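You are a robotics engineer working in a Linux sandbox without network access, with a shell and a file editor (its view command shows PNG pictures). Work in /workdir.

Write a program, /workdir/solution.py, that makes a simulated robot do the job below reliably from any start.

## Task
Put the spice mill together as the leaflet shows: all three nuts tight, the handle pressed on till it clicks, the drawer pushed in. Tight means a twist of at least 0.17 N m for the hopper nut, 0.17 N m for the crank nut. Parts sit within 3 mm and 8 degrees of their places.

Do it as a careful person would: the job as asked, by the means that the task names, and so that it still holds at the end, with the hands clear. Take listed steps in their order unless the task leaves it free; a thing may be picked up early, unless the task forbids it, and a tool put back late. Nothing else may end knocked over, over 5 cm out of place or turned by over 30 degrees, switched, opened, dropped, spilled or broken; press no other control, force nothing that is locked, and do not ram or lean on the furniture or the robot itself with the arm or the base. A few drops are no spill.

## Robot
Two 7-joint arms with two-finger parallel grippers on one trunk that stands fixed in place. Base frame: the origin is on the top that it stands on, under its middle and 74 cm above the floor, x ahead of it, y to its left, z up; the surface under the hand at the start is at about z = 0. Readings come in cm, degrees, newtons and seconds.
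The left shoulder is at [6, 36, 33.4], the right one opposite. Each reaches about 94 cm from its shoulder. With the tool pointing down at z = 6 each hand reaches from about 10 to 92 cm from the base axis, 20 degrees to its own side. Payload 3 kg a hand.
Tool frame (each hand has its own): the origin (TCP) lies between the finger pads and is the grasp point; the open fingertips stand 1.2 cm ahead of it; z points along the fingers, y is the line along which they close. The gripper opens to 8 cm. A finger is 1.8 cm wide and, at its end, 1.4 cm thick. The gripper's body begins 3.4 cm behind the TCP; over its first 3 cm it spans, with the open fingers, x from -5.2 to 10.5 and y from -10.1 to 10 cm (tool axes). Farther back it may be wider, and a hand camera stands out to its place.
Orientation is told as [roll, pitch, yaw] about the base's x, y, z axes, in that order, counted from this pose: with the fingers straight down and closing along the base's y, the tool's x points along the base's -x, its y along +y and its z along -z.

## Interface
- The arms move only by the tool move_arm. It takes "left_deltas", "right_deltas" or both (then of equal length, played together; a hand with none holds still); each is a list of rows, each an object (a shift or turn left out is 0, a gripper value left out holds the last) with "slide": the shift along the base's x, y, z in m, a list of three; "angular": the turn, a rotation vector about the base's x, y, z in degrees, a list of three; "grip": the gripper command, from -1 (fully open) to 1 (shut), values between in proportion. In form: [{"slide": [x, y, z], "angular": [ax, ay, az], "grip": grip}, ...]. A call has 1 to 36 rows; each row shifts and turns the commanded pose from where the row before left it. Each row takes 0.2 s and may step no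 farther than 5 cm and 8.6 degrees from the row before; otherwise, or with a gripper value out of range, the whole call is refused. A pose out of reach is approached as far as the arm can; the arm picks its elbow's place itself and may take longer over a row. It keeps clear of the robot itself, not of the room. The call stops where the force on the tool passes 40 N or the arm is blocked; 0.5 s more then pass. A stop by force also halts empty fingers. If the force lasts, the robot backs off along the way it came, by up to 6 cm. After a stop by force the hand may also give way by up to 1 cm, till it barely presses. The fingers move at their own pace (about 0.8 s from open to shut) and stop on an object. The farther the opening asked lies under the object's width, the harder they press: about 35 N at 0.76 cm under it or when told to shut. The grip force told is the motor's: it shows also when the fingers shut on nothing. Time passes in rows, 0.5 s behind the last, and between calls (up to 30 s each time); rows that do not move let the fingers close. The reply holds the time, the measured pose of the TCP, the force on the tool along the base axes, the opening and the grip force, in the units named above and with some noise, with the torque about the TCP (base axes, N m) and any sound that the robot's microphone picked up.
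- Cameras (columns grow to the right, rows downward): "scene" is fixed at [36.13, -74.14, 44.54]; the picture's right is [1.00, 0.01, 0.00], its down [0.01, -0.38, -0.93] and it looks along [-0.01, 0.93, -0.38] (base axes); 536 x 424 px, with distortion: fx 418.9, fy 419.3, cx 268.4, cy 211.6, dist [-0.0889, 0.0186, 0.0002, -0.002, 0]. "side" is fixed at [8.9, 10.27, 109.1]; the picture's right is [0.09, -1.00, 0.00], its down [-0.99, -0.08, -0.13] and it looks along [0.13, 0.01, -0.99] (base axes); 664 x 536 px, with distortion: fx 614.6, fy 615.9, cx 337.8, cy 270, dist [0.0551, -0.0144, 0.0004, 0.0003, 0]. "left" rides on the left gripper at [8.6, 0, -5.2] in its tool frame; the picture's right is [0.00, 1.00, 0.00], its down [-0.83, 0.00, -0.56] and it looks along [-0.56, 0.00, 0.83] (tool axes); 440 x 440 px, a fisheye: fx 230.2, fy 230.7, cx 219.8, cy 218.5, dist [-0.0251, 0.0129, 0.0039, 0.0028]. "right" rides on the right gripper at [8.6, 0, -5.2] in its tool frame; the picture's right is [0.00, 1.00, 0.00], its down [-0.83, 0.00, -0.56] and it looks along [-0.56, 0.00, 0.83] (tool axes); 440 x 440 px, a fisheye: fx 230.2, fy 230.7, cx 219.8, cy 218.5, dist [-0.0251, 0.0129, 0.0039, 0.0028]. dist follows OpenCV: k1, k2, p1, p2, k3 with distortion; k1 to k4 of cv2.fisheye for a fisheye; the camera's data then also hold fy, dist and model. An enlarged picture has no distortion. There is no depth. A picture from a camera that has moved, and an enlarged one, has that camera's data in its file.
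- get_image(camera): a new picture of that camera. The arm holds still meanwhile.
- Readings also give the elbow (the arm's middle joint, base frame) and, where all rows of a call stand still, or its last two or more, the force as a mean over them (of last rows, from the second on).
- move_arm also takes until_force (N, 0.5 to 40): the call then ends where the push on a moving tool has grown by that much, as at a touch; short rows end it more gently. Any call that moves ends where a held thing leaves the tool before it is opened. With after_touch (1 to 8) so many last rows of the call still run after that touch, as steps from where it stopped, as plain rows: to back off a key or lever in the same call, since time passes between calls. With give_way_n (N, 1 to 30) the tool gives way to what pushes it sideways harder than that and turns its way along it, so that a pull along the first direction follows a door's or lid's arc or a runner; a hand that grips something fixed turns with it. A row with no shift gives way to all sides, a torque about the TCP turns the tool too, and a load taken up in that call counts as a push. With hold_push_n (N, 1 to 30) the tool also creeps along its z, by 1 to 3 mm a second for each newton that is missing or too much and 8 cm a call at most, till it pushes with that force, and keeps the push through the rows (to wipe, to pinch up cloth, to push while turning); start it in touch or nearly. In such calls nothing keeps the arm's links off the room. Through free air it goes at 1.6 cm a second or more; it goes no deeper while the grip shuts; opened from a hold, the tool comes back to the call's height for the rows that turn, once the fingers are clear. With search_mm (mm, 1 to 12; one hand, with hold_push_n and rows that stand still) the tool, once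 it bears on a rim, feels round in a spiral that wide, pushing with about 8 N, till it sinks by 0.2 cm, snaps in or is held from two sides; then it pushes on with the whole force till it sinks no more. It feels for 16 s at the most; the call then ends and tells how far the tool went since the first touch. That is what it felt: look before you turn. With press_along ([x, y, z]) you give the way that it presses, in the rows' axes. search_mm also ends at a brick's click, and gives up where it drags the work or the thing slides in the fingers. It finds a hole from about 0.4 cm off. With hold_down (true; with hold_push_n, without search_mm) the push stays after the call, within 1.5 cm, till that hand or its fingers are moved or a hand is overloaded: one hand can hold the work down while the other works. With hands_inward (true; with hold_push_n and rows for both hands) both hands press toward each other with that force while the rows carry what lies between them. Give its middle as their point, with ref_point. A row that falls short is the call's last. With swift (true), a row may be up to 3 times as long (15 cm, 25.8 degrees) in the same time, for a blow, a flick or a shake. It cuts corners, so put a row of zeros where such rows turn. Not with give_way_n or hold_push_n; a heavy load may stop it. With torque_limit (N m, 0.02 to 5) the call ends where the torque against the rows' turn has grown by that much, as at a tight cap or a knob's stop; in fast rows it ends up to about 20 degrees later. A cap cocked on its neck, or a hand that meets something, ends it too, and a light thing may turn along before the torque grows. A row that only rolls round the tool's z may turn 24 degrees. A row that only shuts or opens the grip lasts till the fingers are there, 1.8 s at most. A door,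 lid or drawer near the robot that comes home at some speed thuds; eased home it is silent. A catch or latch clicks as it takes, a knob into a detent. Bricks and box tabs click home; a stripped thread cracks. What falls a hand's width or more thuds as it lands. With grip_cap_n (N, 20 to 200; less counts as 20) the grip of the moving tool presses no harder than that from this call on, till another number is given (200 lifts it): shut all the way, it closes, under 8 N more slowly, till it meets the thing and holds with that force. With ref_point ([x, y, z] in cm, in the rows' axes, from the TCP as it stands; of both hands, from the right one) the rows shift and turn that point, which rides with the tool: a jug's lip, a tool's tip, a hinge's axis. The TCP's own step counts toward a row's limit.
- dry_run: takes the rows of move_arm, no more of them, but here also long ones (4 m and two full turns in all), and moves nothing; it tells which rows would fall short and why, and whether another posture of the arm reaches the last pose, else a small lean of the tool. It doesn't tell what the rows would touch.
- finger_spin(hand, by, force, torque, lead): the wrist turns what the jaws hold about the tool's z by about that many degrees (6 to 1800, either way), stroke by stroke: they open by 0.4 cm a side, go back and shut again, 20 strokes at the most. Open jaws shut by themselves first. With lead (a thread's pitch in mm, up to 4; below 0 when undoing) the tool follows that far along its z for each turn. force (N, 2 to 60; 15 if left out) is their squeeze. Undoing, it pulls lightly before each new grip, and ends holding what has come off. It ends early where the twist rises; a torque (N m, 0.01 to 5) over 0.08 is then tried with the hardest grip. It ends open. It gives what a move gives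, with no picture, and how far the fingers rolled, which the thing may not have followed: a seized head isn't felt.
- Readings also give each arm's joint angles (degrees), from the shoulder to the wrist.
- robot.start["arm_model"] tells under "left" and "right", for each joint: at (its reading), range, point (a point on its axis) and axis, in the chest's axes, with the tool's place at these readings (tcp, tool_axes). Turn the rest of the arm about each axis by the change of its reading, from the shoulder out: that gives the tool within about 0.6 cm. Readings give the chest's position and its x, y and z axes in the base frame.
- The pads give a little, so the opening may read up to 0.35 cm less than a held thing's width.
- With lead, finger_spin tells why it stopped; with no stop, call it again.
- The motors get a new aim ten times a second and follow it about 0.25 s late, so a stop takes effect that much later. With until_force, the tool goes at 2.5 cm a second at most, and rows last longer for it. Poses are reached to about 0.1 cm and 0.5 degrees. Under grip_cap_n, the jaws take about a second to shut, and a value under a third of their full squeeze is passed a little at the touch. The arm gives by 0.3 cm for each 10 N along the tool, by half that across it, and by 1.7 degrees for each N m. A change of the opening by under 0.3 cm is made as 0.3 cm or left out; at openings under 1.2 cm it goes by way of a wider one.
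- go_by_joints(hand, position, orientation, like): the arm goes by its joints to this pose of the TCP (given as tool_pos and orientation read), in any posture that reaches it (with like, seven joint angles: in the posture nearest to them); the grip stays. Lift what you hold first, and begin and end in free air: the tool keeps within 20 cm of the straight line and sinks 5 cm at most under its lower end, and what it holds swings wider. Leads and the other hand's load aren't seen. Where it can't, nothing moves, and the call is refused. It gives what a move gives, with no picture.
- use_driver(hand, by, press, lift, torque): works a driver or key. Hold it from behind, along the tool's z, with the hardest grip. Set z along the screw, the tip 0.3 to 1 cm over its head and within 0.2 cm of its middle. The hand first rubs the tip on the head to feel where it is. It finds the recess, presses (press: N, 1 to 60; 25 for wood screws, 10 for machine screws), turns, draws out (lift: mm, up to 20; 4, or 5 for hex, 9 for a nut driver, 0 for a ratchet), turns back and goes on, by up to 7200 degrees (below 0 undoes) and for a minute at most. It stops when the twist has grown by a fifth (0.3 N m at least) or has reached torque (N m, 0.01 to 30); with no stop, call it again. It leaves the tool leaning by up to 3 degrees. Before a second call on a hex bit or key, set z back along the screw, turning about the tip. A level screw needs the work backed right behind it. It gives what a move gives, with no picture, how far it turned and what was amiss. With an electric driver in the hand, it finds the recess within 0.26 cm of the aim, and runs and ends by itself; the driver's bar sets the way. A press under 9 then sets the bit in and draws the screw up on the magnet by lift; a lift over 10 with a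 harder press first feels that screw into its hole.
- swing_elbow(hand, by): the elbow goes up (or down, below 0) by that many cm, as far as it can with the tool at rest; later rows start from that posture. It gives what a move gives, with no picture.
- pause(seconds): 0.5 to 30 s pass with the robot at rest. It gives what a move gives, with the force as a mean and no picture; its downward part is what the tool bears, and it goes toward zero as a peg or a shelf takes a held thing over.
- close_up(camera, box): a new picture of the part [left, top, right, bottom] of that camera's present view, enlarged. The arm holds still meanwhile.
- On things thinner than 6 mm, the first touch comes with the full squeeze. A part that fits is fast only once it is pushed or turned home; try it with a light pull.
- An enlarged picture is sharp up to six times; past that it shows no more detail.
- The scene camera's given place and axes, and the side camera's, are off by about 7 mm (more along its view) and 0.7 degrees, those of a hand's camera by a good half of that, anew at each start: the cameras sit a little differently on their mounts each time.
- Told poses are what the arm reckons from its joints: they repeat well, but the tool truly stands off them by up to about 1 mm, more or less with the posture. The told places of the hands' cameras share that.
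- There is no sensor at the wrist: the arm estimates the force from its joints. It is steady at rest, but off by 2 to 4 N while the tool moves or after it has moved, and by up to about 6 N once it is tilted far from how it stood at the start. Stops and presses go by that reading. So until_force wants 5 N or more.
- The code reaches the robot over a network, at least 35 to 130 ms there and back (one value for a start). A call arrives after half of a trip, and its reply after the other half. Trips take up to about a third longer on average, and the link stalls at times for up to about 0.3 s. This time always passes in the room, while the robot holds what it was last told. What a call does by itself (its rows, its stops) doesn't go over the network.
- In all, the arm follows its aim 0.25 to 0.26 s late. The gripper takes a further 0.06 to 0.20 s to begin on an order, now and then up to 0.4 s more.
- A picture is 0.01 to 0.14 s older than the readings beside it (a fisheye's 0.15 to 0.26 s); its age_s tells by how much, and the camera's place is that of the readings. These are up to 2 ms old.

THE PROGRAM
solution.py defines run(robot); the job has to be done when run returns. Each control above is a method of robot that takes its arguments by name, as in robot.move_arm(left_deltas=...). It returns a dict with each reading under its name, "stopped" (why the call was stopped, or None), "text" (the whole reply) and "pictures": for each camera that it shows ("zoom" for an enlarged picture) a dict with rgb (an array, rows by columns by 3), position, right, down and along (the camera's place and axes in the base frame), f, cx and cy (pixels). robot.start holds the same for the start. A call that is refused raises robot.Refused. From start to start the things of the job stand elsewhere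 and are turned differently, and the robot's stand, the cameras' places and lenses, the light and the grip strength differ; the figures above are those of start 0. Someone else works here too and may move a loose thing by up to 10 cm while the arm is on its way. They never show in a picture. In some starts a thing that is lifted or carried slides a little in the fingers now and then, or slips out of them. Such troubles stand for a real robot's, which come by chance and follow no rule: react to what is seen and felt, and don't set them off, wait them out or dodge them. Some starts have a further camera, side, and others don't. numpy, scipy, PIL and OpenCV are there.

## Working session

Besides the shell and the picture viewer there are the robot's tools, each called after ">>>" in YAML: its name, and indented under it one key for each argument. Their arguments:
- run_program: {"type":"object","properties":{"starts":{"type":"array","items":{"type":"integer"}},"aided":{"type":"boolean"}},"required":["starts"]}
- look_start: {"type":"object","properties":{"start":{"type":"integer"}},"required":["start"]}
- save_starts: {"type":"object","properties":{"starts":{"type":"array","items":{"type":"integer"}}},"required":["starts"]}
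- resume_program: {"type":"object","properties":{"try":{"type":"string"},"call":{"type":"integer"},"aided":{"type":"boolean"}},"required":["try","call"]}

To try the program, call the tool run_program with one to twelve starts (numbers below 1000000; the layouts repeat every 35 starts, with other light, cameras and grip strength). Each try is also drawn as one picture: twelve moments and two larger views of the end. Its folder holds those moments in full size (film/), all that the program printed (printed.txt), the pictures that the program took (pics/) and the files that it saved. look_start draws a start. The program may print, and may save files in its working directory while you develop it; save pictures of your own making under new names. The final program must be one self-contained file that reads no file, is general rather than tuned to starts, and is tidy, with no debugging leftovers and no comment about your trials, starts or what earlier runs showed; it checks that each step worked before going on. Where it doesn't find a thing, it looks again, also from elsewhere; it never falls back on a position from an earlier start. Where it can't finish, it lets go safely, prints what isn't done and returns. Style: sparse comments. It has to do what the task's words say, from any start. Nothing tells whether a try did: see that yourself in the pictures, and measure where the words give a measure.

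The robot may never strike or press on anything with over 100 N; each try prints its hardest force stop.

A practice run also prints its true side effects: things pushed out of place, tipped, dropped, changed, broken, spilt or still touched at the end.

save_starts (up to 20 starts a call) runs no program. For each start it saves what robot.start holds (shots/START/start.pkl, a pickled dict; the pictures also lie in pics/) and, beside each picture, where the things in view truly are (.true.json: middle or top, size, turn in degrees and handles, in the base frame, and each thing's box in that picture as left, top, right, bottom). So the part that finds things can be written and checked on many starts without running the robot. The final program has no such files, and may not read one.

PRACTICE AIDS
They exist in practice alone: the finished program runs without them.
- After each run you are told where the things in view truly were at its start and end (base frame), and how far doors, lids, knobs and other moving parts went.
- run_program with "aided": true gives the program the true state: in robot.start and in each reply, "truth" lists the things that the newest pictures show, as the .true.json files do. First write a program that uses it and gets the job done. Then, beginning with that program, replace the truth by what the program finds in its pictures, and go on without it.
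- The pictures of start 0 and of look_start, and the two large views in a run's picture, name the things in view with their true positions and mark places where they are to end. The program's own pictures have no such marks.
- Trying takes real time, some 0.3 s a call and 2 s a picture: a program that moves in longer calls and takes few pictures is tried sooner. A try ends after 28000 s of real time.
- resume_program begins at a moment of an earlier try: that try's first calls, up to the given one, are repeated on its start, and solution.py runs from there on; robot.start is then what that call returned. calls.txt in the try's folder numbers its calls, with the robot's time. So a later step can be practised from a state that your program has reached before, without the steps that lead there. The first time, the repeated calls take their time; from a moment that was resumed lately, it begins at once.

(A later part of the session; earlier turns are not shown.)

```bash
cd /workdir; cat src/a_geom.py src/b_arm.py
```

```text
"""Assembles the spice mill with two arms. Lengths are in cm, angles in degrees."""
import copy
import itertools

import cv2
import numpy as np
from scipy.spatial.transform import Rotation

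X, Y, Z = np.eye(3)
DOWN = np.diag([-1.0, 1.0, -1.0, 1.0])
HANDS = ('left', 'right')


class Failed(Exception):
    """A step did not work out."""


# ---------------------------------------------------------------- geometry

def norm(v):
    return np.linalg.norm(v, axis=-1)


def unit(v):
    return v / (norm(v)[..., None] + 1e-12)


def wrap(angle, period=360):
    return (angle + period / 2) % period - period / 2


def about(axis, angle):
    """Rotation matrices about the coordinate axis 0, 1 or 2."""
    a = np.radians(angle)
    j, k = (axis + 1) % 3, (axis + 2) % 3
    R = np.zeros(np.shape(a) + (3, 3))
    R[..., axis, axis] = 1
    R[..., j, j] = R[..., k, k] = np.cos(a)
    R[..., k, j] = np.sin(a)
    R[..., j, k] = -np.sin(a)
    return R


def frame(p, R):
    T = np.eye(4)
    T[:3, :3], T[:3, 3] = R, p
    return T


def at(x=0.0, y=0.0, z=0.0, yaw=0.0, pitch=0.0, roll=0.0):
    return frame((x, y, z), about(2, yaw) @ about(1, pitch) @ about(0, roll))


def inv(T):
    return frame(-T[:3, 3] @ T[:3, :3], T[:3, :3].T)


def apply(T, points):
    return np.asarray(points, float) @ T[:3, :3].T + T[:3, 3]


def shifted(T, by):
    return frame(T[:3, 3] + by, T[:3, :3])


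def turn(vector):
    return Rotation.from_rotvec(vector, degrees=True).as_matrix()


def turn_between(A, B):
    return Rotation.from_matrix(B[:3, :3] @ A[:3, :3].T).as_rotvec(degrees=True)


def angle_between(a, b):
    return np.degrees(np.arctan2(norm(np.cross(a, b)), np.dot(a, b)))


def heading(v):
    return np.degrees(np.arctan2(v[1], v[0]))


def yaw_of(T):
    return heading(T[:3, 0])


def blend(A, B, s):
    return frame(A[:3, 3] + s * (B[:3, 3] - A[:3, 3]), turn(s * turn_between(A, B)) @ A[:3, :3])


# ---------------------------------------------------------------- arm model

LINKS = np.array([[0, 0, 0], [0, 0, 0], [0, 0, 0], [8.25, 0, 31.6], [-8.25, 0, 38.4], [0, 0, 0], [-8.8, 0, 20.7]])


def bead(a, b, radius, count):
    return [(*p, radius) for p in np.linspace(a, b, count)]


# Spheres (x, y, z, radius) in the frame of each joint; the last frame is the tool's.
LINK_SPHERES = {
    0: bead((0, -6, 0), (0, 6, 0), 6.8, 3),
    2: bead((0, 0, 9), (0, 0, 22), 6.5, 3),
    3: bead((0, -5.5, 0), (0, 5.5, 0), 6.8, 3) + bead((-8.25, 0, 8), (-8.25, 0, 16), 6.5, 2),
    4: bead((0, 0, -16), (0, 0, -8), 7.0, 2) + bead((0, -6, 0), (0, 6, 0), 5.4, 4),
    6: bead((0, 0, -24.5), (0, 0, -14), 5.0, 3) + bead((0, -6, -12.5), (0, 6, -12.5), 3.6, 2)
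    + bead((0, -7.3, -8.2), (0, 7.3, -8.2), 3.4, 6) + bead((0, -8.4, -5.3), (0, 8.4, -5.3), 2.3, 11)
    + [(-3.6, 0, -7.6, 2.4), (5.5, 0, -8.2, 1.6), (9.2, 0, -6.2, 2.0)],
}
OWNER = np.concatenate([[link] * len(spheres) for link, spheres in LINK_SPHERES.items()])
LINK_RADII = np.concatenate([np.array(spheres)[:, 3] for spheres in LINK_SPHERES.values()])


def finger_spheres(width):
    shape = [(-0.4, 0.7, 0.6, 0.7), (0.4, 0.7, 0.6, 0.7), (0, 0.9, -0.6, 1.0), (0, 1.5, -2.2, 1.3)]
    return np.array([(x, side * (width / 2 + y), z, r) for side in (-1, 1) for x, y, z, r in shape])


class Kinematics:
    def __init__(self, model, chest):
        self.shoulder = chest + model['point'][0]
        self.range = np.array(model['range'], float)
        self.sign = np.where(np.arange(7) % 2, 1.0, np.sign(model['axis'][0][2]))

    def frames(self, q):
        b = np.asarray(q, float) * self.sign
        p, R, out = self.shoulder + np.zeros(b.shape[:-1] + (3,)), np.eye(3), []
        for i in range(7):
            p = p + R @ LINKS[i]
            R = R @ about(2 - i % 2, b[..., i])
            out.append((p, R))
        return out

    def tool(self, q):
        return frame(*self.frames(q)[-1])

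    def slack(self, q):
        return np.minimum(q - self.range[:, 0], self.range[:, 1] - q)

    def postures(self, T, step=3.0):
        """All joint angles that put the tool at T, sampled along the last joint."""
        last = np.arange(*self.range[6], step) * self.sign[6]
        b7 = np.tile(last, 4)
        wrist_side, shoulder_side = np.repeat([[1, 1, -1, -1], [1, -1, 1, -1]], len(last), axis=1)
        R6 = T[:3, :3] @ about(2, -b7)
        wrist = T[:3, 3] - self.shoulder - R6 @ LINKS[6]
        upper, fore = norm(LINKS[3]), norm(LINKS[4])
        with np.errstate(invalid='ignore'):
            b4 = np.degrees(np.arccos((norm(wrist) ** 2 - upper ** 2 - fore ** 2) / (2 * upper * fore)))
            b4 += angle_between(LINKS[3], LINKS[4])
            v4 = about(1, -b4) @ LINKS[3] + LINKS[4]
            v6 = np.einsum('nji,nj->ni', R6, wrist)
            sin5 = -v6[:, 1] / v4[:, 0]
            cos5 = wrist_side * np.sqrt(1 - sin5 ** 2)
        b5 = np.degrees(np.arctan2(sin5, cos5))
        b6 = np.degrees(np.arctan2(v4[:, 0] * cos5, v4[:, 2]) - np.arctan2(v6[:, 0], v6[:, 2]))
        b6 = wrap(b6 - 70) + 70
        R3 = R6 @ about(1, -b6) @ about(2, -b5) @ about(1, -b4) * shoulder_side[:, None, None]
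        b1 = np.degrees(np.arctan2(R3[:, 1, 2], R3[:, 0, 2]))
        b2 = shoulder_side * np.degrees(np.arccos(np.clip(R3[:, 2, 2] * shoulder_side, -1, 1)))
        b3 = np.degrees(np.arctan2(R3[:, 2, 1], -R3[:, 2, 0]))
        q = np.c_[b1, b2, b3, b4, b5, b6, b7] * self.sign
        return q[(self.slack(q) > 2).all(1) & (b6 < 150)]

    def awkwardness(self, q):
        near_limit = np.maximum(0, 1 - self.slack(q) / [20, 20, 20, 10, 20, 15, 20]) ** 2
        stretched = np.maximum(0, 65 - q[..., 3]) / 25
        return (q[..., 2] / 70) ** 2 + (q[..., 4] / 110) ** 2 + 2 * near_limit.sum(-1) + stretched ** 2

    def spheres(self, q, extra):
        """Centres and radii that cover the arm, with extra spheres riding on the tool."""
        frames = self.frames(np.atleast_2d(q))
        centres = []
        for link, spheres in (*LINK_SPHERES.items(), (6, extra)):
            p, R = frames[link]
            centres.append(p[:, None] + np.asarray(spheres)[:, :3] @ R.transpose(0, 2, 1))
        return np.concatenate(centres, 1), np.r_[LINK_RADII, extra[:, 3]]


def block(T, half, rounding=0.0):
    """A box about T with rounded upright edges; a cylinder where the rounding is its half width."""
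    return T, np.array(half, float), rounding


def block_distance(blk, points):
    T, half, rounding = blk
    d = np.abs((points - T[:3, 3]) @ T[:3, :3]) - half
    dx, dy = d[..., 0] + rounding, d[..., 1] + rounding
    flat = np.hypot(np.maximum(dx, 0), np.maximum(dy, 0)) + np.minimum(np.maximum(dx, dy), 0) - rounding
    return np.hypot(np.maximum(flat, 0), np.maximum(d[..., 2], 0)) + np.minimum(np.maximum(flat, d[..., 2]), 0)


def stand_blocks(shoulders):
    blocks = [block(at(z=5), (5.8, 5.8, 5), 5.8), block(at(-2.5, 0, 11.3), (11, 3.2, 2.2)),
              block(at(-12.8, 0, 48, pitch=-19.5), (2.5, 2.5, 40), 2.5)]
    for x, y, _ in shoulders:
        blocks += [block(at(x, y, 14), (6.5, 6.5, 14), 6.5), block(at(x - 3.5, y, 7.5), (13.5, 10, 7.5), 10)]
    return blocks


class Room:
    """What one arm has to keep clear of, and the search for postures and paths in it."""

    def __init__(self, arm, extra, blocks, stand, other):
        self.arm, self.extra, self.blocks, self.stand, self.other = arm, extra, blocks, stand, other

    def clearance(self, q):
        c, r = self.arm.spheres(q, self.extra)
        owner = np.r_[OWNER, [7] * len(self.extra)]
        gap = np.where(owner < 7, c[..., 2] - r, 9.0)
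        for blk in self.blocks:
            gap = np.minimum(gap, block_distance(blk, c) - r)
        gap -= np.where(owner < 6, 1.5, 0.0)
        far, near = owner >= 3, owner <= 2
        for blk in self.stand:
            gap[:, far] = np.minimum(gap[:, far], block_distance(blk, c[:, far]) - r[far] - 0.3)
        wrist = (owner >= 4) & (np.arange(len(r)) > np.argmax(owner == 4) + 1)
        own = norm(c[:, wrist, None] - c[:, None, near]) - r[wrist, None] - r[near]
        oc, orad = self.other
        square = (c ** 2).sum(-1)[..., None] + (oc ** 2).sum(-1) - 2 * c @ oc.T
        other = np.sqrt(np.maximum(square, 0)) - r[:, None] - orad - 1.0
        return np.minimum(gap.min(1), np.minimum(own.min((1, 2)), other.min((1, 2))))

    def follow(self, poses, start=None, roomy=1.5):
        """Best continuous postures through these tool poses as (cost, postures), or None."""
        steps = [poses[0]]
        for A, B in zip(poses, poses[1:]):
            count = int(max(norm(B[:3, 3] - A[:3, 3]) / 3, norm(turn_between(A, B)) / 15)) + 1
            steps += [blend(A, B, (i + 1) / count) for i in range(count)]
        chain = self.arm.postures(steps[0], 6.0) if start is None else np.array([start])
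        chain = chain[np.argsort(self.arm.awkwardness(chain))[:40], None]
        for T in steps[1:]:
            options = self.arm.postures(T)
            if not len(options) or not len(chain):
                return None
            jump = norm(chain[:, -1, None] - options)
            chain = np.concatenate([chain, options[jump.argmin(1), None]], 1)[jump.min(1) < 32]
        if not len(chain):
            return None
        cost = self.arm.awkwardness(chain).max(1)
        order = np.argsort(cost)
        for pick in (order[:3], order[3::2]):
            if len(pick):
                gap = self.clearance(chain[pick].reshape(-1, 7)).reshape(len(pick), -1).min(1)
                total = np.where(gap > 0, cost[pick] + 2 * np.maximum(0, 1 - gap / roomy) ** 2, np.inf)
                if np.isfinite(total.min()):
                    return total.min(), chain[pick[total.argmin()]]
        return None

    def path(self, start, goal, margin=2.0):
        """Joint waypoints from start to goal."""
        ends = np.minimum(self.clearance(np.array([start, goal])) - 0.15, margin)

        def free(a, b):
            q = np.linspace(a, b, int(np.abs(b - a) @ [1, 1, 0.8, 0.8, 0.4, 0.4, 0.2] / 2) + 2)
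            need = np.minimum(ends[0] + 0.04 * norm(q - start), ends[1] + 0.04 * norm(q - goal))
            need = np.minimum(need, margin)
            return all((self.clearance(q[s]) >= need[s]).all() for s in (slice(None, None, 7), slice(None)))

        if free(start, goal):
            return [goal]
        raised = [self.raised(q) for q in (start, goal)]
        for a, b in sorted(itertools.product(*raised), key=lambda ab: norm(ab[0] - start) + norm(ab[1] - goal)):
            if free(start, a) and free(b, goal) and free(a, b):
                return self.shortened([start, a, b, goal], free)
        return self.shortened(self.grow(start, goal, raised, free), free)

    def raised(self, q):
        T, out = self.arm.tool(q), [q]
        outward = unit((T[:3, 3] - self.arm.shoulder) * (1, 1, 0))
        for by in (6 * Z, 14 * Z, 24 * Z, 8 * Z + 10 * outward):
            options = self.arm.postures(shifted(T, by))
            if len(options):
                out.append(options[norm(options - q).argmin()])
        return out

    def grow(self, start, goal, raised, free):
        """Two random trees that grow toward each other."""
        rng = np.random.default_rng(0)
        trees = [[(root, None)] + [(q, 0) for q in more[1:] if free(root, q)]
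                 for root, more in zip((start, goal), raised)]

        def extend(tree, aim, steps):
            index = norm(np.array([q for q, _ in tree]) - aim).argmin()
            for _ in range(steps):
                q = tree[index][0]
                new = q + (aim - q) * min(1, 30 / (norm(aim - q) + 1e-9))
                if not free(q, new):
                    break
                tree.append((new, index))
                index = len(tree) - 1
                if norm(new - aim) < 1e-6:
                    break
            return index

        def branch(tree, index):
            return [] if index is None else [tree[index][0]] + branch(tree, tree[index][1])

        for i in range(700):
            aim = start + rng.uniform() * (goal - start) + rng.normal(0, 20 + i / 10, 7)
            aim = np.clip(aim, self.arm.range[:, 0] + 6, np.minimum(self.arm.range[:, 1] - 6, 168))
            aim[5] = min(aim[5], 130)
            a, b = i % 2, 1 - i % 2
            tips = {a: extend(trees[a], aim, 2)}
            tips[b] = extend(trees[b], trees[a][tips[a]][0], 20)
            if norm(trees[0][tips[0]][0] - trees[1][tips[1]][0]) < 1e-6:
                return branch(trees[0], tips[0])[::-1] + branch(trees[1], tips[1])[1:]
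        raise Failed('no free path')

    @staticmethod
    def shortened(points, free):
        out, i = [], 0
        while i < len(points) - 1:
            i = next(j for j in range(len(points) - 1, i, -1) if j == i + 1 or free(points[i], points[j]))
            out.append(points[i])
        return out
```

```bash
cd /workdir; cat src/c_eye.py src/d_parts.py
```

```text
# ---------------------------------------------------------------- pictures and model fitting

class View:
    """A picture with its camera; mount corrects the camera's told place."""

    def __init__(self, picture, mount=np.eye(4)):
        self.rgb = picture['rgb']
        axes = Rotation.from_matrix(np.c_[picture['right'], picture['down'], picture['along']]).as_matrix()
        self.told, self.mount = frame(picture['position'], axes), mount
        self.focal = np.array([picture['f'], picture.get('fy', picture['f'])])
        self.centre = np.array([picture['cx'], picture['cy']])
        self.lens, self.dist = picture.get('model'), picture.get('dist')
        self.size = np.array(self.rgb.shape[1::-1])
        self.slopes = {}

    @property
    def pose(self):
        return self.told @ self.mount

    def pixels(self, local):
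        xy, z = local[..., :2], local[..., 2:]
        if self.lens == 'fisheye':
            r = norm(xy)[..., None] + 1e-9
            t = np.arctan2(r, z)
            xy = xy / r * t * np.polyval([*self.dist[::-1], 1], t * t)
        else:
            xy = xy / np.maximum(z, 1e-3)
            if self.dist is not None:
                xy = xy * np.polyval([self.dist[1], self.dist[0], 1], np.minimum(norm(xy)[..., None] ** 2, 2))
        return xy * self.focal + self.centre

    def project(self, points):
        return self.pixels(apply(inv(self.pose), points))

    def inside(self, uv, border=3):
        return ((uv > border) & (uv < self.size - 1 - border)).all(-1)

    def slope(self, blur):
        """Colour gradients along the columns and the rows."""
        if blur not in self.slopes:
            image = cv2.GaussianBlur(np.log(self.rgb.astype(np.float32) + 25), (0, 0), blur)
            self.slopes[blur] = [cv2.Sobel(image, cv2.CV_32F, *d, scale=blur * 2.5 / 8) for d in ((1, 0), (0, 1))]
        return self.slopes[blur]

    def ridges(self, spread):
        """Edge strength for eight directions, shrunk so that a pixel is about this spread; and its scale."""
        shrink = 2 ** int(np.clip(np.log2(spread / 1.2), 0, 3))
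        if ('ridges', shrink) not in self.slopes:
            gx, gy = self.slope(1.0 if shrink < 4 else 2.0)
            xx, xy, yy = ((a * b).mean(2) for a, b in ((gx, gx), (gx, gy), (gy, gy)))
            layers = []
            for a in np.arange(8) * np.pi / 8:
                across = np.maximum(xx * np.cos(a) ** 2 + xy * np.sin(2 * a) + yy * np.sin(a) ** 2, 0)
                layer = saturate(np.sqrt(across), 2 * np.sqrt(np.maximum(xx + yy - across, 0))).astype(np.float32)
                layer = cv2.dilate(layer, np.ones((shrink | 1, shrink | 1), np.uint8))[::shrink, ::shrink]
                layers.append(np.pad(cv2.GaussianBlur(layer, (0, 0), 0.8), 1))
            self.slopes['ridges', shrink] = np.array(layers)
        return self.slopes['ridges', shrink], shrink

    def contrast(self, uv, normal, blur):
        """Step in log brightness across and along lines through these pixels."""
        gx, gy = (sample(g, uv) for g in self.slope(blur))
        nx, ny = normal[..., :1], normal[..., 1:]
        return norm(gx * nx + gy * ny) / 3 ** 0.5, norm(gy * nx - gx * ny) / 3 ** 0.5


def sample(image, uv):
    flat = uv.reshape(-1, 2).astype(np.float32)
    padded = np.r_[flat, np.zeros((-len(flat) % 1024, 2), np.float32)].reshape(-1, 1024, 2)
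    values = cv2.remap(image, padded, None, cv2.INTER_LINEAR)
    return values.reshape(-1, *image.shape[2:])[:len(flat)].reshape(uv.shape[:-1] + image.shape[2:])


def saturate(across, along, level=0.06):
    square = np.maximum(across - 0.7 * along, 0) ** 2
    return square / (square + level ** 2)


class Mesh:
    """Surfaces, each stretched over closed loops with equally many points, and loops marked on them."""

    def __init__(self, *surfaces, marks=()):
        triangles, edges, normals = [], [], []
        for loop in marks:
            edges.append(np.stack([loop, np.roll(loop, -1, 0)], 1))
            normals.append(np.tile([X, Y], (len(loop), 1, 1)))
        for loops in surfaces:
            a = np.array(loops, float)
            b = np.roll(a, -1, 1)
            n = np.cross(b[1:] - a[:-1], a[1:] - b[:-1])
            n = np.where(norm(n)[..., None] > 1e-9, unit(n), np.nan)
            triangles += [np.stack(t, 2).reshape(-1, 3, 3) for t in ((a[:-1], b[:-1], b[1:]), (a[:-1], b[1:], a[1:]))]
            for ends, sides in (((a[1:-1], b[1:-1]), (n[:-1], n[1:])), ((a[:-1], a[1:]), (np.roll(n, 1, 1), n))):
                edges.append(np.stack(ends, 2).reshape(-1, 2, 3))
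                normals.append(np.stack(sides, 2).reshape(-1, 2, 3))
        triangles, edges, normals = map(np.concatenate, (triangles, edges, normals))
        self.triangles = triangles[norm(np.cross(*(triangles[:, 1:] - triangles[:, :1]).transpose(1, 0, 2))) > 1e-6]
        bend = (normals[:, 0] * normals[:, 1]).sum(-1)
        keep = (bend < 0.9999) & (norm(edges[:, 1] - edges[:, 0]) > 1e-4)
        self.edges, self.normals, self.sharp = edges[keep], normals[keep], bend[keep] < 0.55
        self.points = np.unique(self.triangles.reshape(-1, 3).round(2), axis=0)

    def joined(self, other, T):
        both = copy.copy(self)
        for name in ('triangles', 'edges', 'points'):
            setattr(both, name, np.r_[getattr(self, name), apply(T, getattr(other, name))])
        both.normals, both.sharp = np.r_[self.normals, other.normals @ T[:3, :3].T], np.r_[self.sharp, other.sharp]
        return both

    def hides(self, eye, points):
        corners = (self.triangles - eye).transpose(0, 2, 1)
        corners = corners[np.abs(np.linalg.det(corners)) > 1e-6]
        rays = (points - eye).astype(np.float32)
        a, b, c = (rays @ row.T for row in np.linalg.inv(corners).astype(np.float32).transpose(1, 0, 2))
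        return ((np.minimum(np.minimum(a, b), c) > -1e-4) & (a + b + c > 1 + 0.08 / norm(rays)[:, None])).any(1)

    def outline(self, eye):
        """The creases and the contour edges as seen from eye."""
        facing = np.einsum('eij,ej->ei', self.normals, self.edges.mean(1) - eye)
        return self.edges[self.sharp | (facing.prod(1) < 0)]


def traced(view, mesh, T, screens=(), count=300):
    """Points and tangents on the outline that shows in this view, less what the screens (mesh, pose) hide."""
    eye = view.pose[:3, 3]
    edges = mesh.outline(apply(inv(T), eye))
    run = edges[:, 1] - edges[:, 0]
    seen = norm(np.cross(run, unit(edges.mean(1) - apply(inv(T), eye)))) + 1e-6
    end = np.cumsum(seen)
    s = (np.arange(10 * count) + 0.5) * end[-1] / (10 * count)
    i = np.searchsorted(end, s)
    points, tangents = edges[i, 1] - run[i] * ((end[i] - s) / seen[i])[:, None], unit(run[i])
    keep = np.flatnonzero(view.inside(view.project(apply(T, points))))
    keep = keep[::len(keep) // (2 * count) + 1]
    for screen, S in ((mesh, T), *screens):
        keep = keep[~screen.hides(apply(inv(S), eye), apply(inv(S) @ T, points[keep]))]
    return points[keep], tangents[keep]


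def drawn(view, T, points, tangents):
    uv = view.project(apply(T, points))
    run = unit(view.project(apply(T, points + 0.01 * tangents)) - uv)
    return uv, run[:, ::-1] * (1, -1)


def matched(view, uv, normal, reach):
    """Offset to the likeliest edge on each normal, and its weight."""
    blur = 1.0 if reach < 5 else 2.0
    t = np.arange(-int(2.5 * reach / blur) - 2, int(2.5 * reach / blur) + 3) * blur
    across, along = view.contrast(uv[:, None] + t[:, None] * normal[:, None], normal[:, None], blur)
    peak = (across[:, 1:-1] >= across[:, 2:]) & (across[:, 1:-1] > across[:, :-2])
    worth = (saturate(across, along) * (1 + np.minimum(across, 0.5)) * np.exp(-t * t / 2 / reach ** 2))[:, 1:-1] * peak
    rows, i = np.arange(len(uv)), worth.argmax(1)
    a, b, c = (across[rows, i + k] for k in range(3))
    return t[i + 1] + blur * np.clip((a - c) / (2 * (a - 2 * b + c) - 1e-9), -0.5, 0.5), worth[rows, i]


def nudge(x):
    return frame(x[:3], turn(x[3:]))


def fit(views, mesh, pose_of, spread, reach=0.4, screens=(), count=300, mount_of=None, start=None):
    """Finds the parameters, each with this spread about zero, that lay the mesh on the views' edges.

    pose_of(x, view) gives the mesh's pose; returns x and the share of the outline that is seen.
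    """
    spread = np.array(spread, float)
    x = np.zeros(len(spread)) if start is None else np.array(start, float)

    def pose(x, view):
        if mount_of:
            view.mount = mount_of(x)
        return pose_of(x, view)

    for stage, share in enumerate((1, 0.7, 0.5, 0.35, 0.25, 0.15, 0.1, 0.05, 0.0, 0.0, 0.0)):
        if stage in (0, 4, 8):
            lines = [traced(v, mesh, pose(x, v), screens(v) if callable(screens) else screens, count) for v in views]
        H, g, found = np.diag(spread ** -2.0), -x / spread ** 2, [np.zeros(20)]
        for view, (points, tangents) in zip(views, lines):
            if len(points) < 5:
                continue
            T = pose(x, view)
            uv, normal = drawn(view, T, points, tangents)
            pixels = max(1.3, share * reach * view.focal[0] / norm(apply(T, points[0]) - view.pose[:3, 3]))
            offset, weight = matched(view, uv, normal, pixels)
            J = np.stack([((view.project(apply(pose(x + d, view), points)) - uv) * normal).sum(1) / 1e-3
                          for d in 1e-3 * np.eye(len(x))], 1)
            found.append(np.minimum(weight, 1))
            weight = weight * 60 / count / pixels ** 2
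            H, g = H + J.T @ (J * weight[:, None]), g + J.T @ (weight * offset)
        x = x + np.linalg.solve(H, g)
    for view in views:
        pose(x, view)
    return x, np.concatenate(found).mean()


def grid(reach, step, axes=(X, Y)):
    steps = np.arange(-int(reach / step), int(reach / step) + 1) * step
    shifts = np.array(list(itertools.product(steps, repeat=len(axes)))) @ np.array(axes)
    return shifts[norm(shifts) <= reach + 1e-6]


def search(view, mesh, poses, shifts, step, screens=(), keep=1):
    """The poses, each tried with all these shifts, whose outlines best meet the view's edges, as (score, pose)."""
    eye, found = view.pose, []
    layers, shrink = view.ridges(step * view.focal[0] / norm(poses[0][:3, 3] - eye[:3, 3]))
    for T in poses:
        points, tangents = traced(view, mesh, T, screens, 90)
        if len(points) < 10:
            continue
        normal = drawn(view, T, points, tangents)[1]
        way = np.round(np.arctan2(normal[:, 1], normal[:, 0]) * 8 / np.pi).astype(int) % 8
        local = apply(inv(eye) @ T, points).astype(np.float32) + (shifts @ eye[:3, :3]).astype(np.float32)[:, None]
        cells = np.clip(view.pixels(local) / shrink + 1.5, 0, np.array(layers.shape[:0:-1]) - 1).astype(int)
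        score = layers[way, cells[..., 1], cells[..., 0]].sum(1) / (len(points) + 5)
        for _ in range(keep):
            best = score.argmax()
            found.append((score[best], shifted(T, shifts[best])))
            score = np.where(norm(shifts - shifts[best]) > 2.1 * step, score, 0)
    return sorted(found, key=lambda item: -item[0])[:keep]


def refine(views, mesh, T, spread, reach=0.3, screens=(), axes=np.eye(3), pivot=(0, 0, 0)):
    """Fits a pose near T; spread is that of the shifts along and the turns about these axes."""
    centre = apply(T, pivot)

    def pose_of(x, _=None):
        R = turn(axes @ x[3:])
        return frame(centre + axes @ x[:3] + R @ (T[:3, 3] - centre), R @ T[:3, :3])

    x, score = fit(views, mesh, pose_of, np.maximum(spread, 1e-3), reach, screens)
    return score, pose_of(x)


def lifted(outline, z):
    return np.c_[outline, np.full(len(outline), z)]


def circle(radius, x=0.0, count=36):
    a = np.linspace(0, 2 * np.pi, count, endpoint=False)
    return np.c_[x + radius * np.cos(a), radius * np.sin(a)]


def oblong(hx, hy, rounding=0.0, x=0.0, y=0.0):
    arc = np.linspace(0, 90, 6) if rounding else np.array([45.0])
    a = np.radians(np.concatenate([arc + 90 * k for k in range(4)]))
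    corner = np.repeat([(1, 1), (-1, 1), (-1, -1), (1, -1)], len(arc), 0) * (hx - rounding, hy - rounding)
    return corner + rounding * np.c_[np.cos(a), np.sin(a)] + (x, y)


def polygon(angles, sides):
    """Where rays at these angles meet a convex outline given by its sides (heading, distance)."""
    a, (normal, distance) = np.radians(angles), np.array(sides, float).T
    r = 1 / (np.cos(a[:, None] - np.radians(normal)) / distance).max(1)
    return np.c_[r * np.cos(a), r * np.sin(a)]


def regular(angles, count, distance):
    return polygon(angles, [(360 / count * k, distance) for k in range(count)])


def stack(*layers):
    return [lifted(outline, z) for outline, z in layers]


def prism(outline, low, high):
    middle = 0 * outline + outline.mean(0)
    return stack((middle, low), (outline, low), (outline, high), (middle, high))


def lathe(*profile, x=0.0, count=36):
    return stack(*[(circle(r, x, count), z) for r, z in profile])


# ---------------------------------------------------------------- the parts
# Each part's frame has its origin on its axis, level with its foot. Fronts face -y.

CASE_TOP, BEARING, STUD_X, STUD_TOP, FRONT, SILL = 8.6, 6.42, 7.2, 10.5, -5.49, 1.0


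def on_front(half_width, low, high):
    return apply(at(0, FRONT, roll=90), lifted(oblong(half_width, (high - low) / 2, y=(high + low) / 2), 0))


def case_mesh():
    corner = heading((8.65, -FRONT))
    angles = np.sort(np.r_[0:360:10, corner, 180 - corner, 180 + corner, 360 - corner])
    body = polygon(angles, [(0, 8.65), (90, -FRONT), (180, 8.65), (270, -FRONT)])
    pocket, bore = regular(angles, 6, 2.15), 1.7 * unit(body)
    wood = stack((0.9 * body, SILL), (body, SILL), (body, CASE_TOP), (pocket * 1.043, CASE_TOP),
                 (pocket, CASE_TOP - 0.1), (pocket, 6.9), (bore, 6.9), (bore, 5.5))
    studs = [lathe((0.3, CASE_TOP), (0.3, STUD_TOP - 0.1), (0.22, STUD_TOP), (0, STUD_TOP), x=x, count=16)
             for x in (STUD_X, -STUD_X)]
    return Mesh(prism(oblong(9.49, 6.6, 0.3), 0.2, 0.8), wood, prism(oblong(2.5, 0.81), 5.6, BEARING), *studs,
                marks=[lifted(circle(0.48), BEARING), lifted(pocket, CASE_TOP - 0.1),
                       on_front(4.28, SILL, 4.55), on_front(4.0, 4.95, 6.55)])


def hopper_mesh():
    quarter = np.array([(8.7, 0.84), (8.62, 1.13), (8.42, 1.38), (8.16, 1.53), (2.9, 2.85)])
    half = np.r_[quarter, quarter[::-1] * (-1, 1)]
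    holes = [lifted(circle(0.36, x, 16), 0.47) for x in (STUD_X, -STUD_X)]
    bowl = lathe((2.85, 0.47), (2.76, 0.47), (3.6, 4.5), (3.3, 4.5), (2.46, 0.47))
    return Mesh(prism(np.r_[half, -half], 0, 0.47), bowl,
                marks=[lifted(oblong(3.18, 0.9), 4.5), lifted(circle(0.55), 4.5), *holes])


def spindle_mesh():
    return Mesh(lathe((0, 0), (0.25, 0), (0.33, 0.1), (0.33, 0.95), (1.3, 0.95), (1.3, 1.62), (0.665, 3.58),
                      (0.5, 3.58), (0.5, 8.9), (0, 8.9), count=24),
                prism(oblong(0.354, 0.354), 8.9, 9.68),
                lathe((0.293, 9.68), (0.293, 10.7), (0.21, 10.78), (0, 10.78), count=16))


def ring_mesh():
    flats = regular(np.arange(0, 360, 10), 6, 2.1)
    return Mesh(stack((0.9 * flats, 0), (flats, 0), (flats, 2.4), (circle(1.65), 2.4), (circle(1.28), 1.2),
                      (circle(1.45), 0), (0.9 * flats, 0)), marks=[lifted(circle(1.28), 1.2)])


def crank_mesh():
    hub, tip = oblong(4.63, 0.89, 0.42, 3.59), oblong(4.63, 0.89, 0.7, 3.59)
    return Mesh(prism(np.r_[tip[:6], hub[6:18], tip[18:]], 0, 0.78),
                lathe((0.4, 0.78), (0.4, 2.28), (0.3, 2.38), (0, 2.38), x=STUD_X, count=16),
                marks=[lifted(oblong(0.385, 0.385), 0.78)])


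def drawer_mesh():
    outer, inner = oblong(4.17, 4.7, 0.25, y=4.7), oblong(3.85, 4.38, 0.05, y=4.7)
    middle = 0 * outer + (0, 4.7)
    knob = lathe((0.45, 0), (0.45, 0.8), (0.87, 1.18), (0.87, 1.98), (0, 1.98), count=24)
    return Mesh(stack((middle, 0), (outer, 0), (outer, 3.25), (inner, 3.25), (inner, 0.4), (middle, 0.4)),
                prism(oblong(4.78, 0.37, y=-0.5), 0, 3.75), apply(at(0, -0.87, 1.92, roll=90), knob))


def washer(radius, hole, height, bevel):
    return Mesh(lathe((0.9, 0), (radius - bevel, 0), (radius, bevel), (radius, height - bevel),
                      (radius - bevel, height), (hole, height), (hole, 0), (0.9, 0)))


def post(radius, low, high, x=0.0, y=0.0):
    return block(at(x, y, (low + high) / 2), (radius, radius, (high - low) / 2), radius)


def slab(hx, hy, low, high, x=0.0, y=0.0):
    return block(at(x, y, (low + high) / 2), (hx, hy, (high - low) / 2))


class Kind:
    """A part's shape: a mesh to see it by, blocks to avoid, spheres to carry, and the turn that maps it on itself."""

    def __init__(self, name, mesh, blocks, spheres=(), period=360):
        self.name, self.mesh, self.blocks, self.period = name, mesh, blocks, period
        self.spheres = np.array(spheres, float).reshape(-1, 4)
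        self.middle = (mesh.points.min(0) + mesh.points.max(0)) / 2
        self.radius = norm(mesh.points - self.middle).max()


CASE = Kind('case', case_mesh(),
            [slab(9.5, 6.6, 0, SILL), slab(8.7, 5.5, 0, CASE_TOP), post(0.3, 8, STUD_TOP, STUD_X),
             post(0.3, 8, STUD_TOP, -STUD_X)],
            [(x, y, 4.2, 4.2) for x in (-6, -2, 2, 6) for y in (-3, 3)])
HOLDER = Kind('holder', Mesh(prism(oblong(3, 3), 0, 1.8)), [slab(3, 3, 0, 1.8)], period=90)
SPINDLE = Kind('spindle', spindle_mesh(), [post(1.3, 1, 3), post(0.5, 0, 9), post(0.35, 9, 10.8)],
               [(0, 0, 1.5, 1.5)] + bead((0, 0, 4), (0, 0, 10), 0.7, 4), 90)
RING = Kind('burr ring', ring_mesh(), [post(2.4, 0, 2.4)], [(*p, 1.2, 1.2) for p in circle(1.3, count=6)], 60)
HOPPER = Kind('hopper', hopper_mesh(), [slab(8.7, 1.9, 0, 0.5), slab(5.5, 2.8, 0, 0.5), post(3.6, 0, 4.5)],
              [(0, 0, 3.3, 3.3)] + [(x, y, 1, 1) for x in (-7.8, -5.5, 5.5, 7.8) for y in (-1, 1)], 180)
NUT = Kind('hopper nut', washer(1.22, 0.32, 1.3, 0.07), [post(1.25, 0, 1.3)], [(0, 0, 1.2, 1.2)], 0)
COLLAR = Kind('collar', washer(1.2, 0.535, 1.1, 0.06), [post(1.2, 0, 1.1)], [(0, 0, 1.2, 1.2)], 0)
CRANK = Kind('crank', crank_mesh(), [slab(4.65, 0.9, 0, 0.8, 3.6), post(0.4, 0, 2.4, STUD_X)],
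             bead((-0.2, 0, 0.9), (7.4, 0, 0.9), 0.9, 6))
CAP = Kind('crank nut', Mesh(lathe((0, 1.4), (0.32, 1.4), (0.32, 0), (1.25, 0), (1.25, 1.24), (1.11, 1.68),
                                   (0.65, 1.9), (0, 2.0)), marks=[lifted(circle(1.11), 1.68)]),
           [post(1.25, 0, 2)], [(0, 0, 1.25, 1.25)], 0)
HANDLE = Kind('handle', Mesh(lathe((0, 1.7), (0.41, 1.7), (0.41, 0), (0.96, 0), (1.21, 0.8), (1.315, 1.9),
                                   (1.3, 3.0), (0.77, 3.5), (0, 3.52))),
              [post(1.3, 0, 3.5)], [(0, 0, 1.2, 1.15), (0, 0, 2.3, 1.25)], 0)
DRAWER = Kind('drawer', drawer_mesh(),
              [slab(4.2, 4.7, 0, 3.3, y=4.7), slab(4.8, 0.45, 0, 3.8, y=-0.45), slab(0.9, 1, 1, 2.8, y=-1.9)],
              [(x, y, 1.8, 1.8) for x in (-3, 0, 3) for y in (0.5, 3, 5.5, 8)])
LEAFLET = Kind('leaflet', Mesh(apply(at(roll=54.5), prism(oblong(21, 16.2, y=16.2), -0.3, 0))),
               [block(at(roll=54.5) @ at(0, 16.2, -1), (21.5, 16.6, 1.4)), slab(15, 5, 0, 12, y=15),
                slab(150, 5, 0, 150, y=27)])

SEATS = {SPINDLE: at(z=BEARING - 0.95), RING: at(z=6.95), HOPPER: at(z=CASE_TOP), COLLAR: at(z=13.1),
         CRANK: at(z=14.37), CAP: at(z=15.15), HANDLE: at(STUD_X, 0, 15.15), DRAWER: at(0, FRONT, SILL)}


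class Part:
    def __init__(self, kind, pose=None):
        self.kind, self.pose, self.seat = kind, pose, None

    @property
    def middle(self):
        return apply(self.pose, self.kind.middle)

    @property
    def points(self):
        return apply(self.pose, self.kind.mesh.points)


def gripper_mesh(width):
    fingers = [prism(oblong(hx, hy, y=side * (width / 2 + y)), low, high) for side in (-1, 1)
               for hx, hy, y, low, high in ((1.0, 0.72, 0.66, -0.7, 1.25), (1.15, 0.8, 1.5, -1.8, -0.6), (1.2, 1.0, 1.9, -4, -1.7))]
    return Mesh(*fingers, prism(oblong(2.1, 10.2), -9, -3.3))
```

```bash
cd /workdir; cat src/e_robot.py src/f_work.py
```

```text
# ---------------------------------------------------------------- the robot

CAMERA = frame((8.6, 0, -5.2), unit(np.array([[0, 1, 0], [-0.827, 0, -0.562], [-0.562, 0, 0.827]])).T)


def opening(width):
    return float(np.clip(1 - width / 4, -1, 1))


class Hand:
    def __init__(self, cell, name):
        start = cell.robot.start
        self.cell, self.name = cell, name
        self.arm = Kinematics(start['arm_model'][name], np.array(start['chest position']))
        self.mount = np.eye(4)
        self.held, self.grasp = None, None

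    def read(self, what):
        return np.array(self.cell.state[f'{self.name}_{what}'], float)

    @property
    def other(self):
        return next(hand for hand in self.cell.hands if hand is not self)

    @property
    def q(self):
        return self.read('joint angles')

    @property
    def width(self):
        return float(self.read('width'))

    @property
    def pose(self):
        roll, pitch, yaw = self.read('orientation')
        return at(*self.read('tool_pos'), yaw, pitch, roll) @ DOWN

    def riders(self, width=None, held=None, grasp=None):
        spheres = finger_spheres(self.width if width is None else width)
        held, grasp = (self.held, self.grasp) if held is None else (held, grasp)
        if held is not None:
            spheres = np.r_[spheres, np.c_[apply(grasp, held.kind.spheres[:, :3]), held.kind.spheres[:, 3]]]
        return spheres

    def room(self, width=None, without=(), held=None, grasp=None, other_q=None):
        other = self.other
        centres, radii = other.arm.spheres(other.q if other_q is None else other_q, other.riders())
        return Room(self.arm, self.riders(width, held, grasp), self.cell.blocks(without), self.cell.stand,
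                    (centres[0], radii))

    def rows(self, T, step=3.0, swing=7.0):
        now = self.pose
        shift, swivel = T[:3, 3] - now[:3, 3], turn_between(now, T)
        count = int(max(norm(shift) / step, norm(swivel) / swing)) + 1
        return [{'slide': list(shift / count / 100), 'angular': list(swivel / count)}] * count

    def play(self, rows, **options):
        for i in range(0, len(rows), 36):
            reply = self.cell.call('move_arm', **{f'{self.name}_deltas': rows[i:i + 36]}, **options)
            if reply['stopped']:
                break
        return reply

    def line(self, T, step=3.0, swing=7.0, **options):
        return self.play(self.rows(T, step, swing), **options)

    def settle(self, T):
        """Goes to T and takes up what friction in the joints leaves over."""
        self.line(T, 2.0)
        for _ in range(4):
            now = self.pose
            if norm(T[:3, 3] - now[:3, 3]) < 0.05 and norm(turn_between(now, T)) < 0.4:
                break
            self.line(blend(now, T, 0.6))

    def grip(self, width, **options):
        return self.play([{'grip': opening(width)}], **options)

    def hop(self, q, T=None):
        T = self.arm.tool(q) if T is None else T
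        angles = Rotation.from_matrix((T @ DOWN)[:3, :3]).as_euler('xyz', degrees=True)
        try:
            reply = self.cell.call('go_by_joints', hand=self.name, position=T[:3, 3].tolist(),
                                   orientation=angles.tolist(), like=q.tolist())
        except self.cell.robot.Refused as why:
            log('REFUSED', self.name, why, self.q, q.round(1), self.other.q)  #D
            for share in np.linspace(self.q, q, 5)[1:]:
                reply = self.line(self.arm.tool(share))
        if reply['stopped']:
            raise Failed(f"the {self.name} arm was stopped: {reply['stopped']}")

    def travel(self, goal, T=None, without=()):
        """Goes to these joint angles round whatever is in the way."""
        last = self.q
        for point in self.room(without=without).path(last, goal):
            count = int(np.abs(point - last)[:6].max() / 60) + 1
            for q in np.linspace(last, point, count + 1)[1:]:
                self.hop(q, T if np.allclose(q, goal) else None)
            last = point

    @property
    def screens(self):
        screens = [(gripper_mesh(self.width), self.pose)]
        return screens + [(self.held.kind.mesh, self.pose @ self.grasp)] if self.held else screens

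    def picture(self):
        return View(self.cell.call('get_image', camera=self.name)['pictures'][self.name], self.mount)

    def zoom(self, points, margin=1.0):
        """An enlarged picture that holds these points."""
        wide = self.cell.lenses[self.name]
        local = apply(inv(self.pose @ CAMERA @ self.mount), points)
        uv = wide.pixels(local)
        half = np.ptp(uv, axis=0).max() / 2 + margin * wide.focal[0] / norm(local).min()
        half = int(np.clip(half, wide.size[0] / 12, wide.size[0] * 0.33))
        middle = np.clip((uv.min(0) + uv.max(0)) / 2, half, wide.size - half).astype(int)
        box = [*(middle - half).tolist(), *(middle + half).tolist()]
        return View(self.cell.call('close_up', camera=self.name, box=box)['pictures']['zoom'], self.mount)


class Cell:
    """The robot and what it knows of the table."""

    def __init__(self, robot):
        self.robot, self.state = robot, robot.start
        self.hands = [Hand(self, name) for name in HANDS]
        self.stand = stand_blocks([hand.arm.shoulder for hand in self.hands])
        self.lenses = {name: View(picture) for name, picture in robot.start['pictures'].items()}
        self.parts = {}
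        for hand in self.hands:
            T = at(36, 48 * np.sign(hand.arm.shoulder[1]), 42) @ DOWN
            postures = hand.arm.postures(T)
            hand.home = postures[(hand.arm.awkwardness(postures) + norm(postures - hand.q) / 300).argmin()]

    def call(self, control, **arguments):
        reply = getattr(self.robot, control)(**arguments)
        if 'left_tool_pos' in reply:
            self.state = reply
        dbg_call(self, control, arguments, reply)  #D
        return reply

    def blocks(self, without=()):
        held = [hand.held for hand in self.hands]
        return [(part.pose @ T, half, rounding) for part in self.parts.values()
                if part.pose is not None and part not in without and part not in held
                for T, half, rounding in part.kind.blocks]


# ---------------------------------------------------------------- looking

def back(T, by):
    return T @ at(z=-by)


def park(hand):
    if np.abs(hand.q - hand.home).max() > 15:
        hand.travel(hand.home)


def screens_for(hand, part):
    others = [p for p in hand.cell.parts.values() if p not in (part, hand.held) and p.pose is not None
              and p.kind is not LEAFLET and norm(p.middle - part.middle) < p.kind.radius + part.kind.radius + 3]
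    return hand.screens + [(p.kind.mesh, p.pose) for p in others]


def move_part(cell, part, pose):
    part.pose = pose
    if part.kind is CASE:
        for other in cell.parts.values():
            if other.seat is not None:
                other.pose = pose @ other.seat


def sight(hand, part, reach=0.8):
    """Measures a part that stands near where it is thought to be; tells how well it fits."""
    kind, screens = part.kind, screens_for(hand, part)
    view = hand.zoom(part.points, reach + 0.3)
    swing = min(np.degrees(reach / kind.radius), 15) if kind.period or abs(part.pose[2, 2]) < 0.5 else 0
    centre = at(*part.middle)
    poses = [centre @ at(yaw=a) @ inv(centre) @ part.pose for a in np.unique(np.linspace(-swing, swing, 5))]
    found = search(view, kind.mesh, poses, grid(reach, reach / 6), reach / 6, screens)
    if not found:
        return 0.0
    score, pose = refine([view], kind.mesh, found[0][1], (0.3, 0.3, 0.05, 0, 0, swing), 0.2, screens, pivot=kind.middle)
    log('sight', kind.name, round(score, 2), round(found[0][0], 2), fmt(pose), 'moved', fmt(inv(part.pose) @ pose))  #D
    dbg('sight ' + kind.name, view, [(kind.mesh, pose)], screens, kind=kind.name, tool=hand.pose, w=hand.width)  #D
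    move_part(hand.cell, part, pose)
    return score


def inspect(hand):
    """Measures how the held part sits in the fingers."""
    part, tool = hand.held, hand.pose
    T, screens = tool @ hand.grasp, hand.screens[:1]
    view = hand.zoom(apply(T, part.kind.mesh.points), 0.6)
    pivot = inv(hand.grasp)[:3, 3]
    score, part.pose = refine([view], part.kind.mesh, T, (0.2, 0.1, 0.2, 1, 2, 2), 0.25, screens, tool[:3, :3], pivot)
    log('inspect', part.kind.name, round(score, 2), 'change', fmt(inv(tool) @ part.pose @ inv(hand.grasp)))  #D
    dbg('held ' + part.kind.name, view, [(part.kind.mesh, part.pose)], screens, kind=part.kind.name, tool=tool, w=hand.width)  #D
    hand.grasp = inv(tool) @ part.pose
    return score


def calibrate(hand):
    """Finds the camera's true place on the hand from views of the case."""
    cell, case = hand.cell, hand.cell.parts['case']
    park(hand.other)
    room, views = hand.room(), []
    plans = [(T, room.follow([T])) for T in (at(*case.pose[:2, 3] + (x, 0), 24) @ DOWN for x in (0, -4, 4))]
    T, (_, (q,)) = min((plan for plan in plans if plan[1]), key=lambda plan: plan[1][0])
    hand.travel(q, T)
    first = hand.q
    for last in sorted((-160, -45, 70), key=lambda a: abs(a - first[6])):
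        hand.travel(np.r_[hand.q[:6], last])
        views.append(hand.zoom(case.points, 2))
    hand.line(shifted(hand.pose, -9 * unit((hand.arm.shoulder - T[:3, 3]) * (0, 1, 0))))
    views.append(hand.zoom(case.points, 2))
    x = None
    for reach in (1.2, 0.3):
        x, score = fit(views, CASE.mesh, lambda x, _: case.pose @ at(x[6], x[7], 0, x[8]), [0.5] * 8 + [2], reach,
                       mount_of=lambda x: nudge(x[:6]), start=x)
    hand.mount = nudge(x[:6])
    move_part(cell, case, case.pose @ at(x[6], x[7], 0, x[8]))
    log('calibrated', hand.name, x.round(3), round(score, 2))  #D


# ---------------------------------------------------------------- picking and placing

def grasp_at(x=0.0, y=0.0, z=0.0, yaws=range(0, 360, 20), pitch=0.0):
    return [at(x, y, z, yaw, pitch) @ DOWN for yaw in yaws]


def turned(seat, period):
    return [seat @ at(yaw=a) for a in range(0, 360, period or 20)]


def choose(cell, part, grasps, opened, seats, moves):
    """The hand, grasp and seat that suit best; moves(tool) gives the tool's poses at the seat."""
    case, best = cell.parts['case'].pose, None
    for hand in cell.hands:
        taking = hand.room(opened, (part,), other_q=hand.other.home)
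        known = {}
        for G in grasps:
            T = part.pose @ G
            pick = taking.follow([back(T, 7), shifted(T, 0.3 * Z), shifted(T, 6 * Z)])
            for seat in seats if pick else ():
                key = tuple((seat @ G).round(2).ravel())
                if key not in known:
                    known[key] = taking.follow(moves(case @ seat @ G))
                if known[key]:
                    cost = pick[0] + known[key][0] + norm(pick[1][-1] - known[key][1][0]) / 250
                    if best is None or cost < best[0]:
                        best = cost, hand, G, seat, pick[1][0], known[key][1][0]
    if best is None:
        raise Failed(f'no way to bring the {part.kind.name} to its place')
    log('chose', part.kind.name, best[1].name, round(best[0], 2), best[4].round(), best[5].round())  #D
    return best[1:]


def take(hand, part, G, opened, q):
    park(hand.other)
    hand.grip(opened)
    hand.travel(q, back(part.pose @ G, 7))
    sight(hand, part)
    T = part.pose @ G
    hand.line(back(T, 2))
    hand.settle(T)
    hand.grip(0)
    log('gripped', brief(hand.cell.state, hand.name))  #D
    hand.held, hand.grasp = part, inv(hand.pose) @ part.pose
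    hand.grasp[1, 3] = inv(G)[1, 3]
    hand.line(shifted(hand.pose, 6 * Z), 1.5)
    inspect(hand)


def seat_pose(hand, seat):
    return hand.cell.parts['case'].pose @ seat @ inv(hand.grasp)


def let_go(hand, width, seat):
    part, hand.held = hand.held, None
    hand.grip(width)
    part.seat, part.pose = seat, hand.cell.parts['case'].pose @ seat
```

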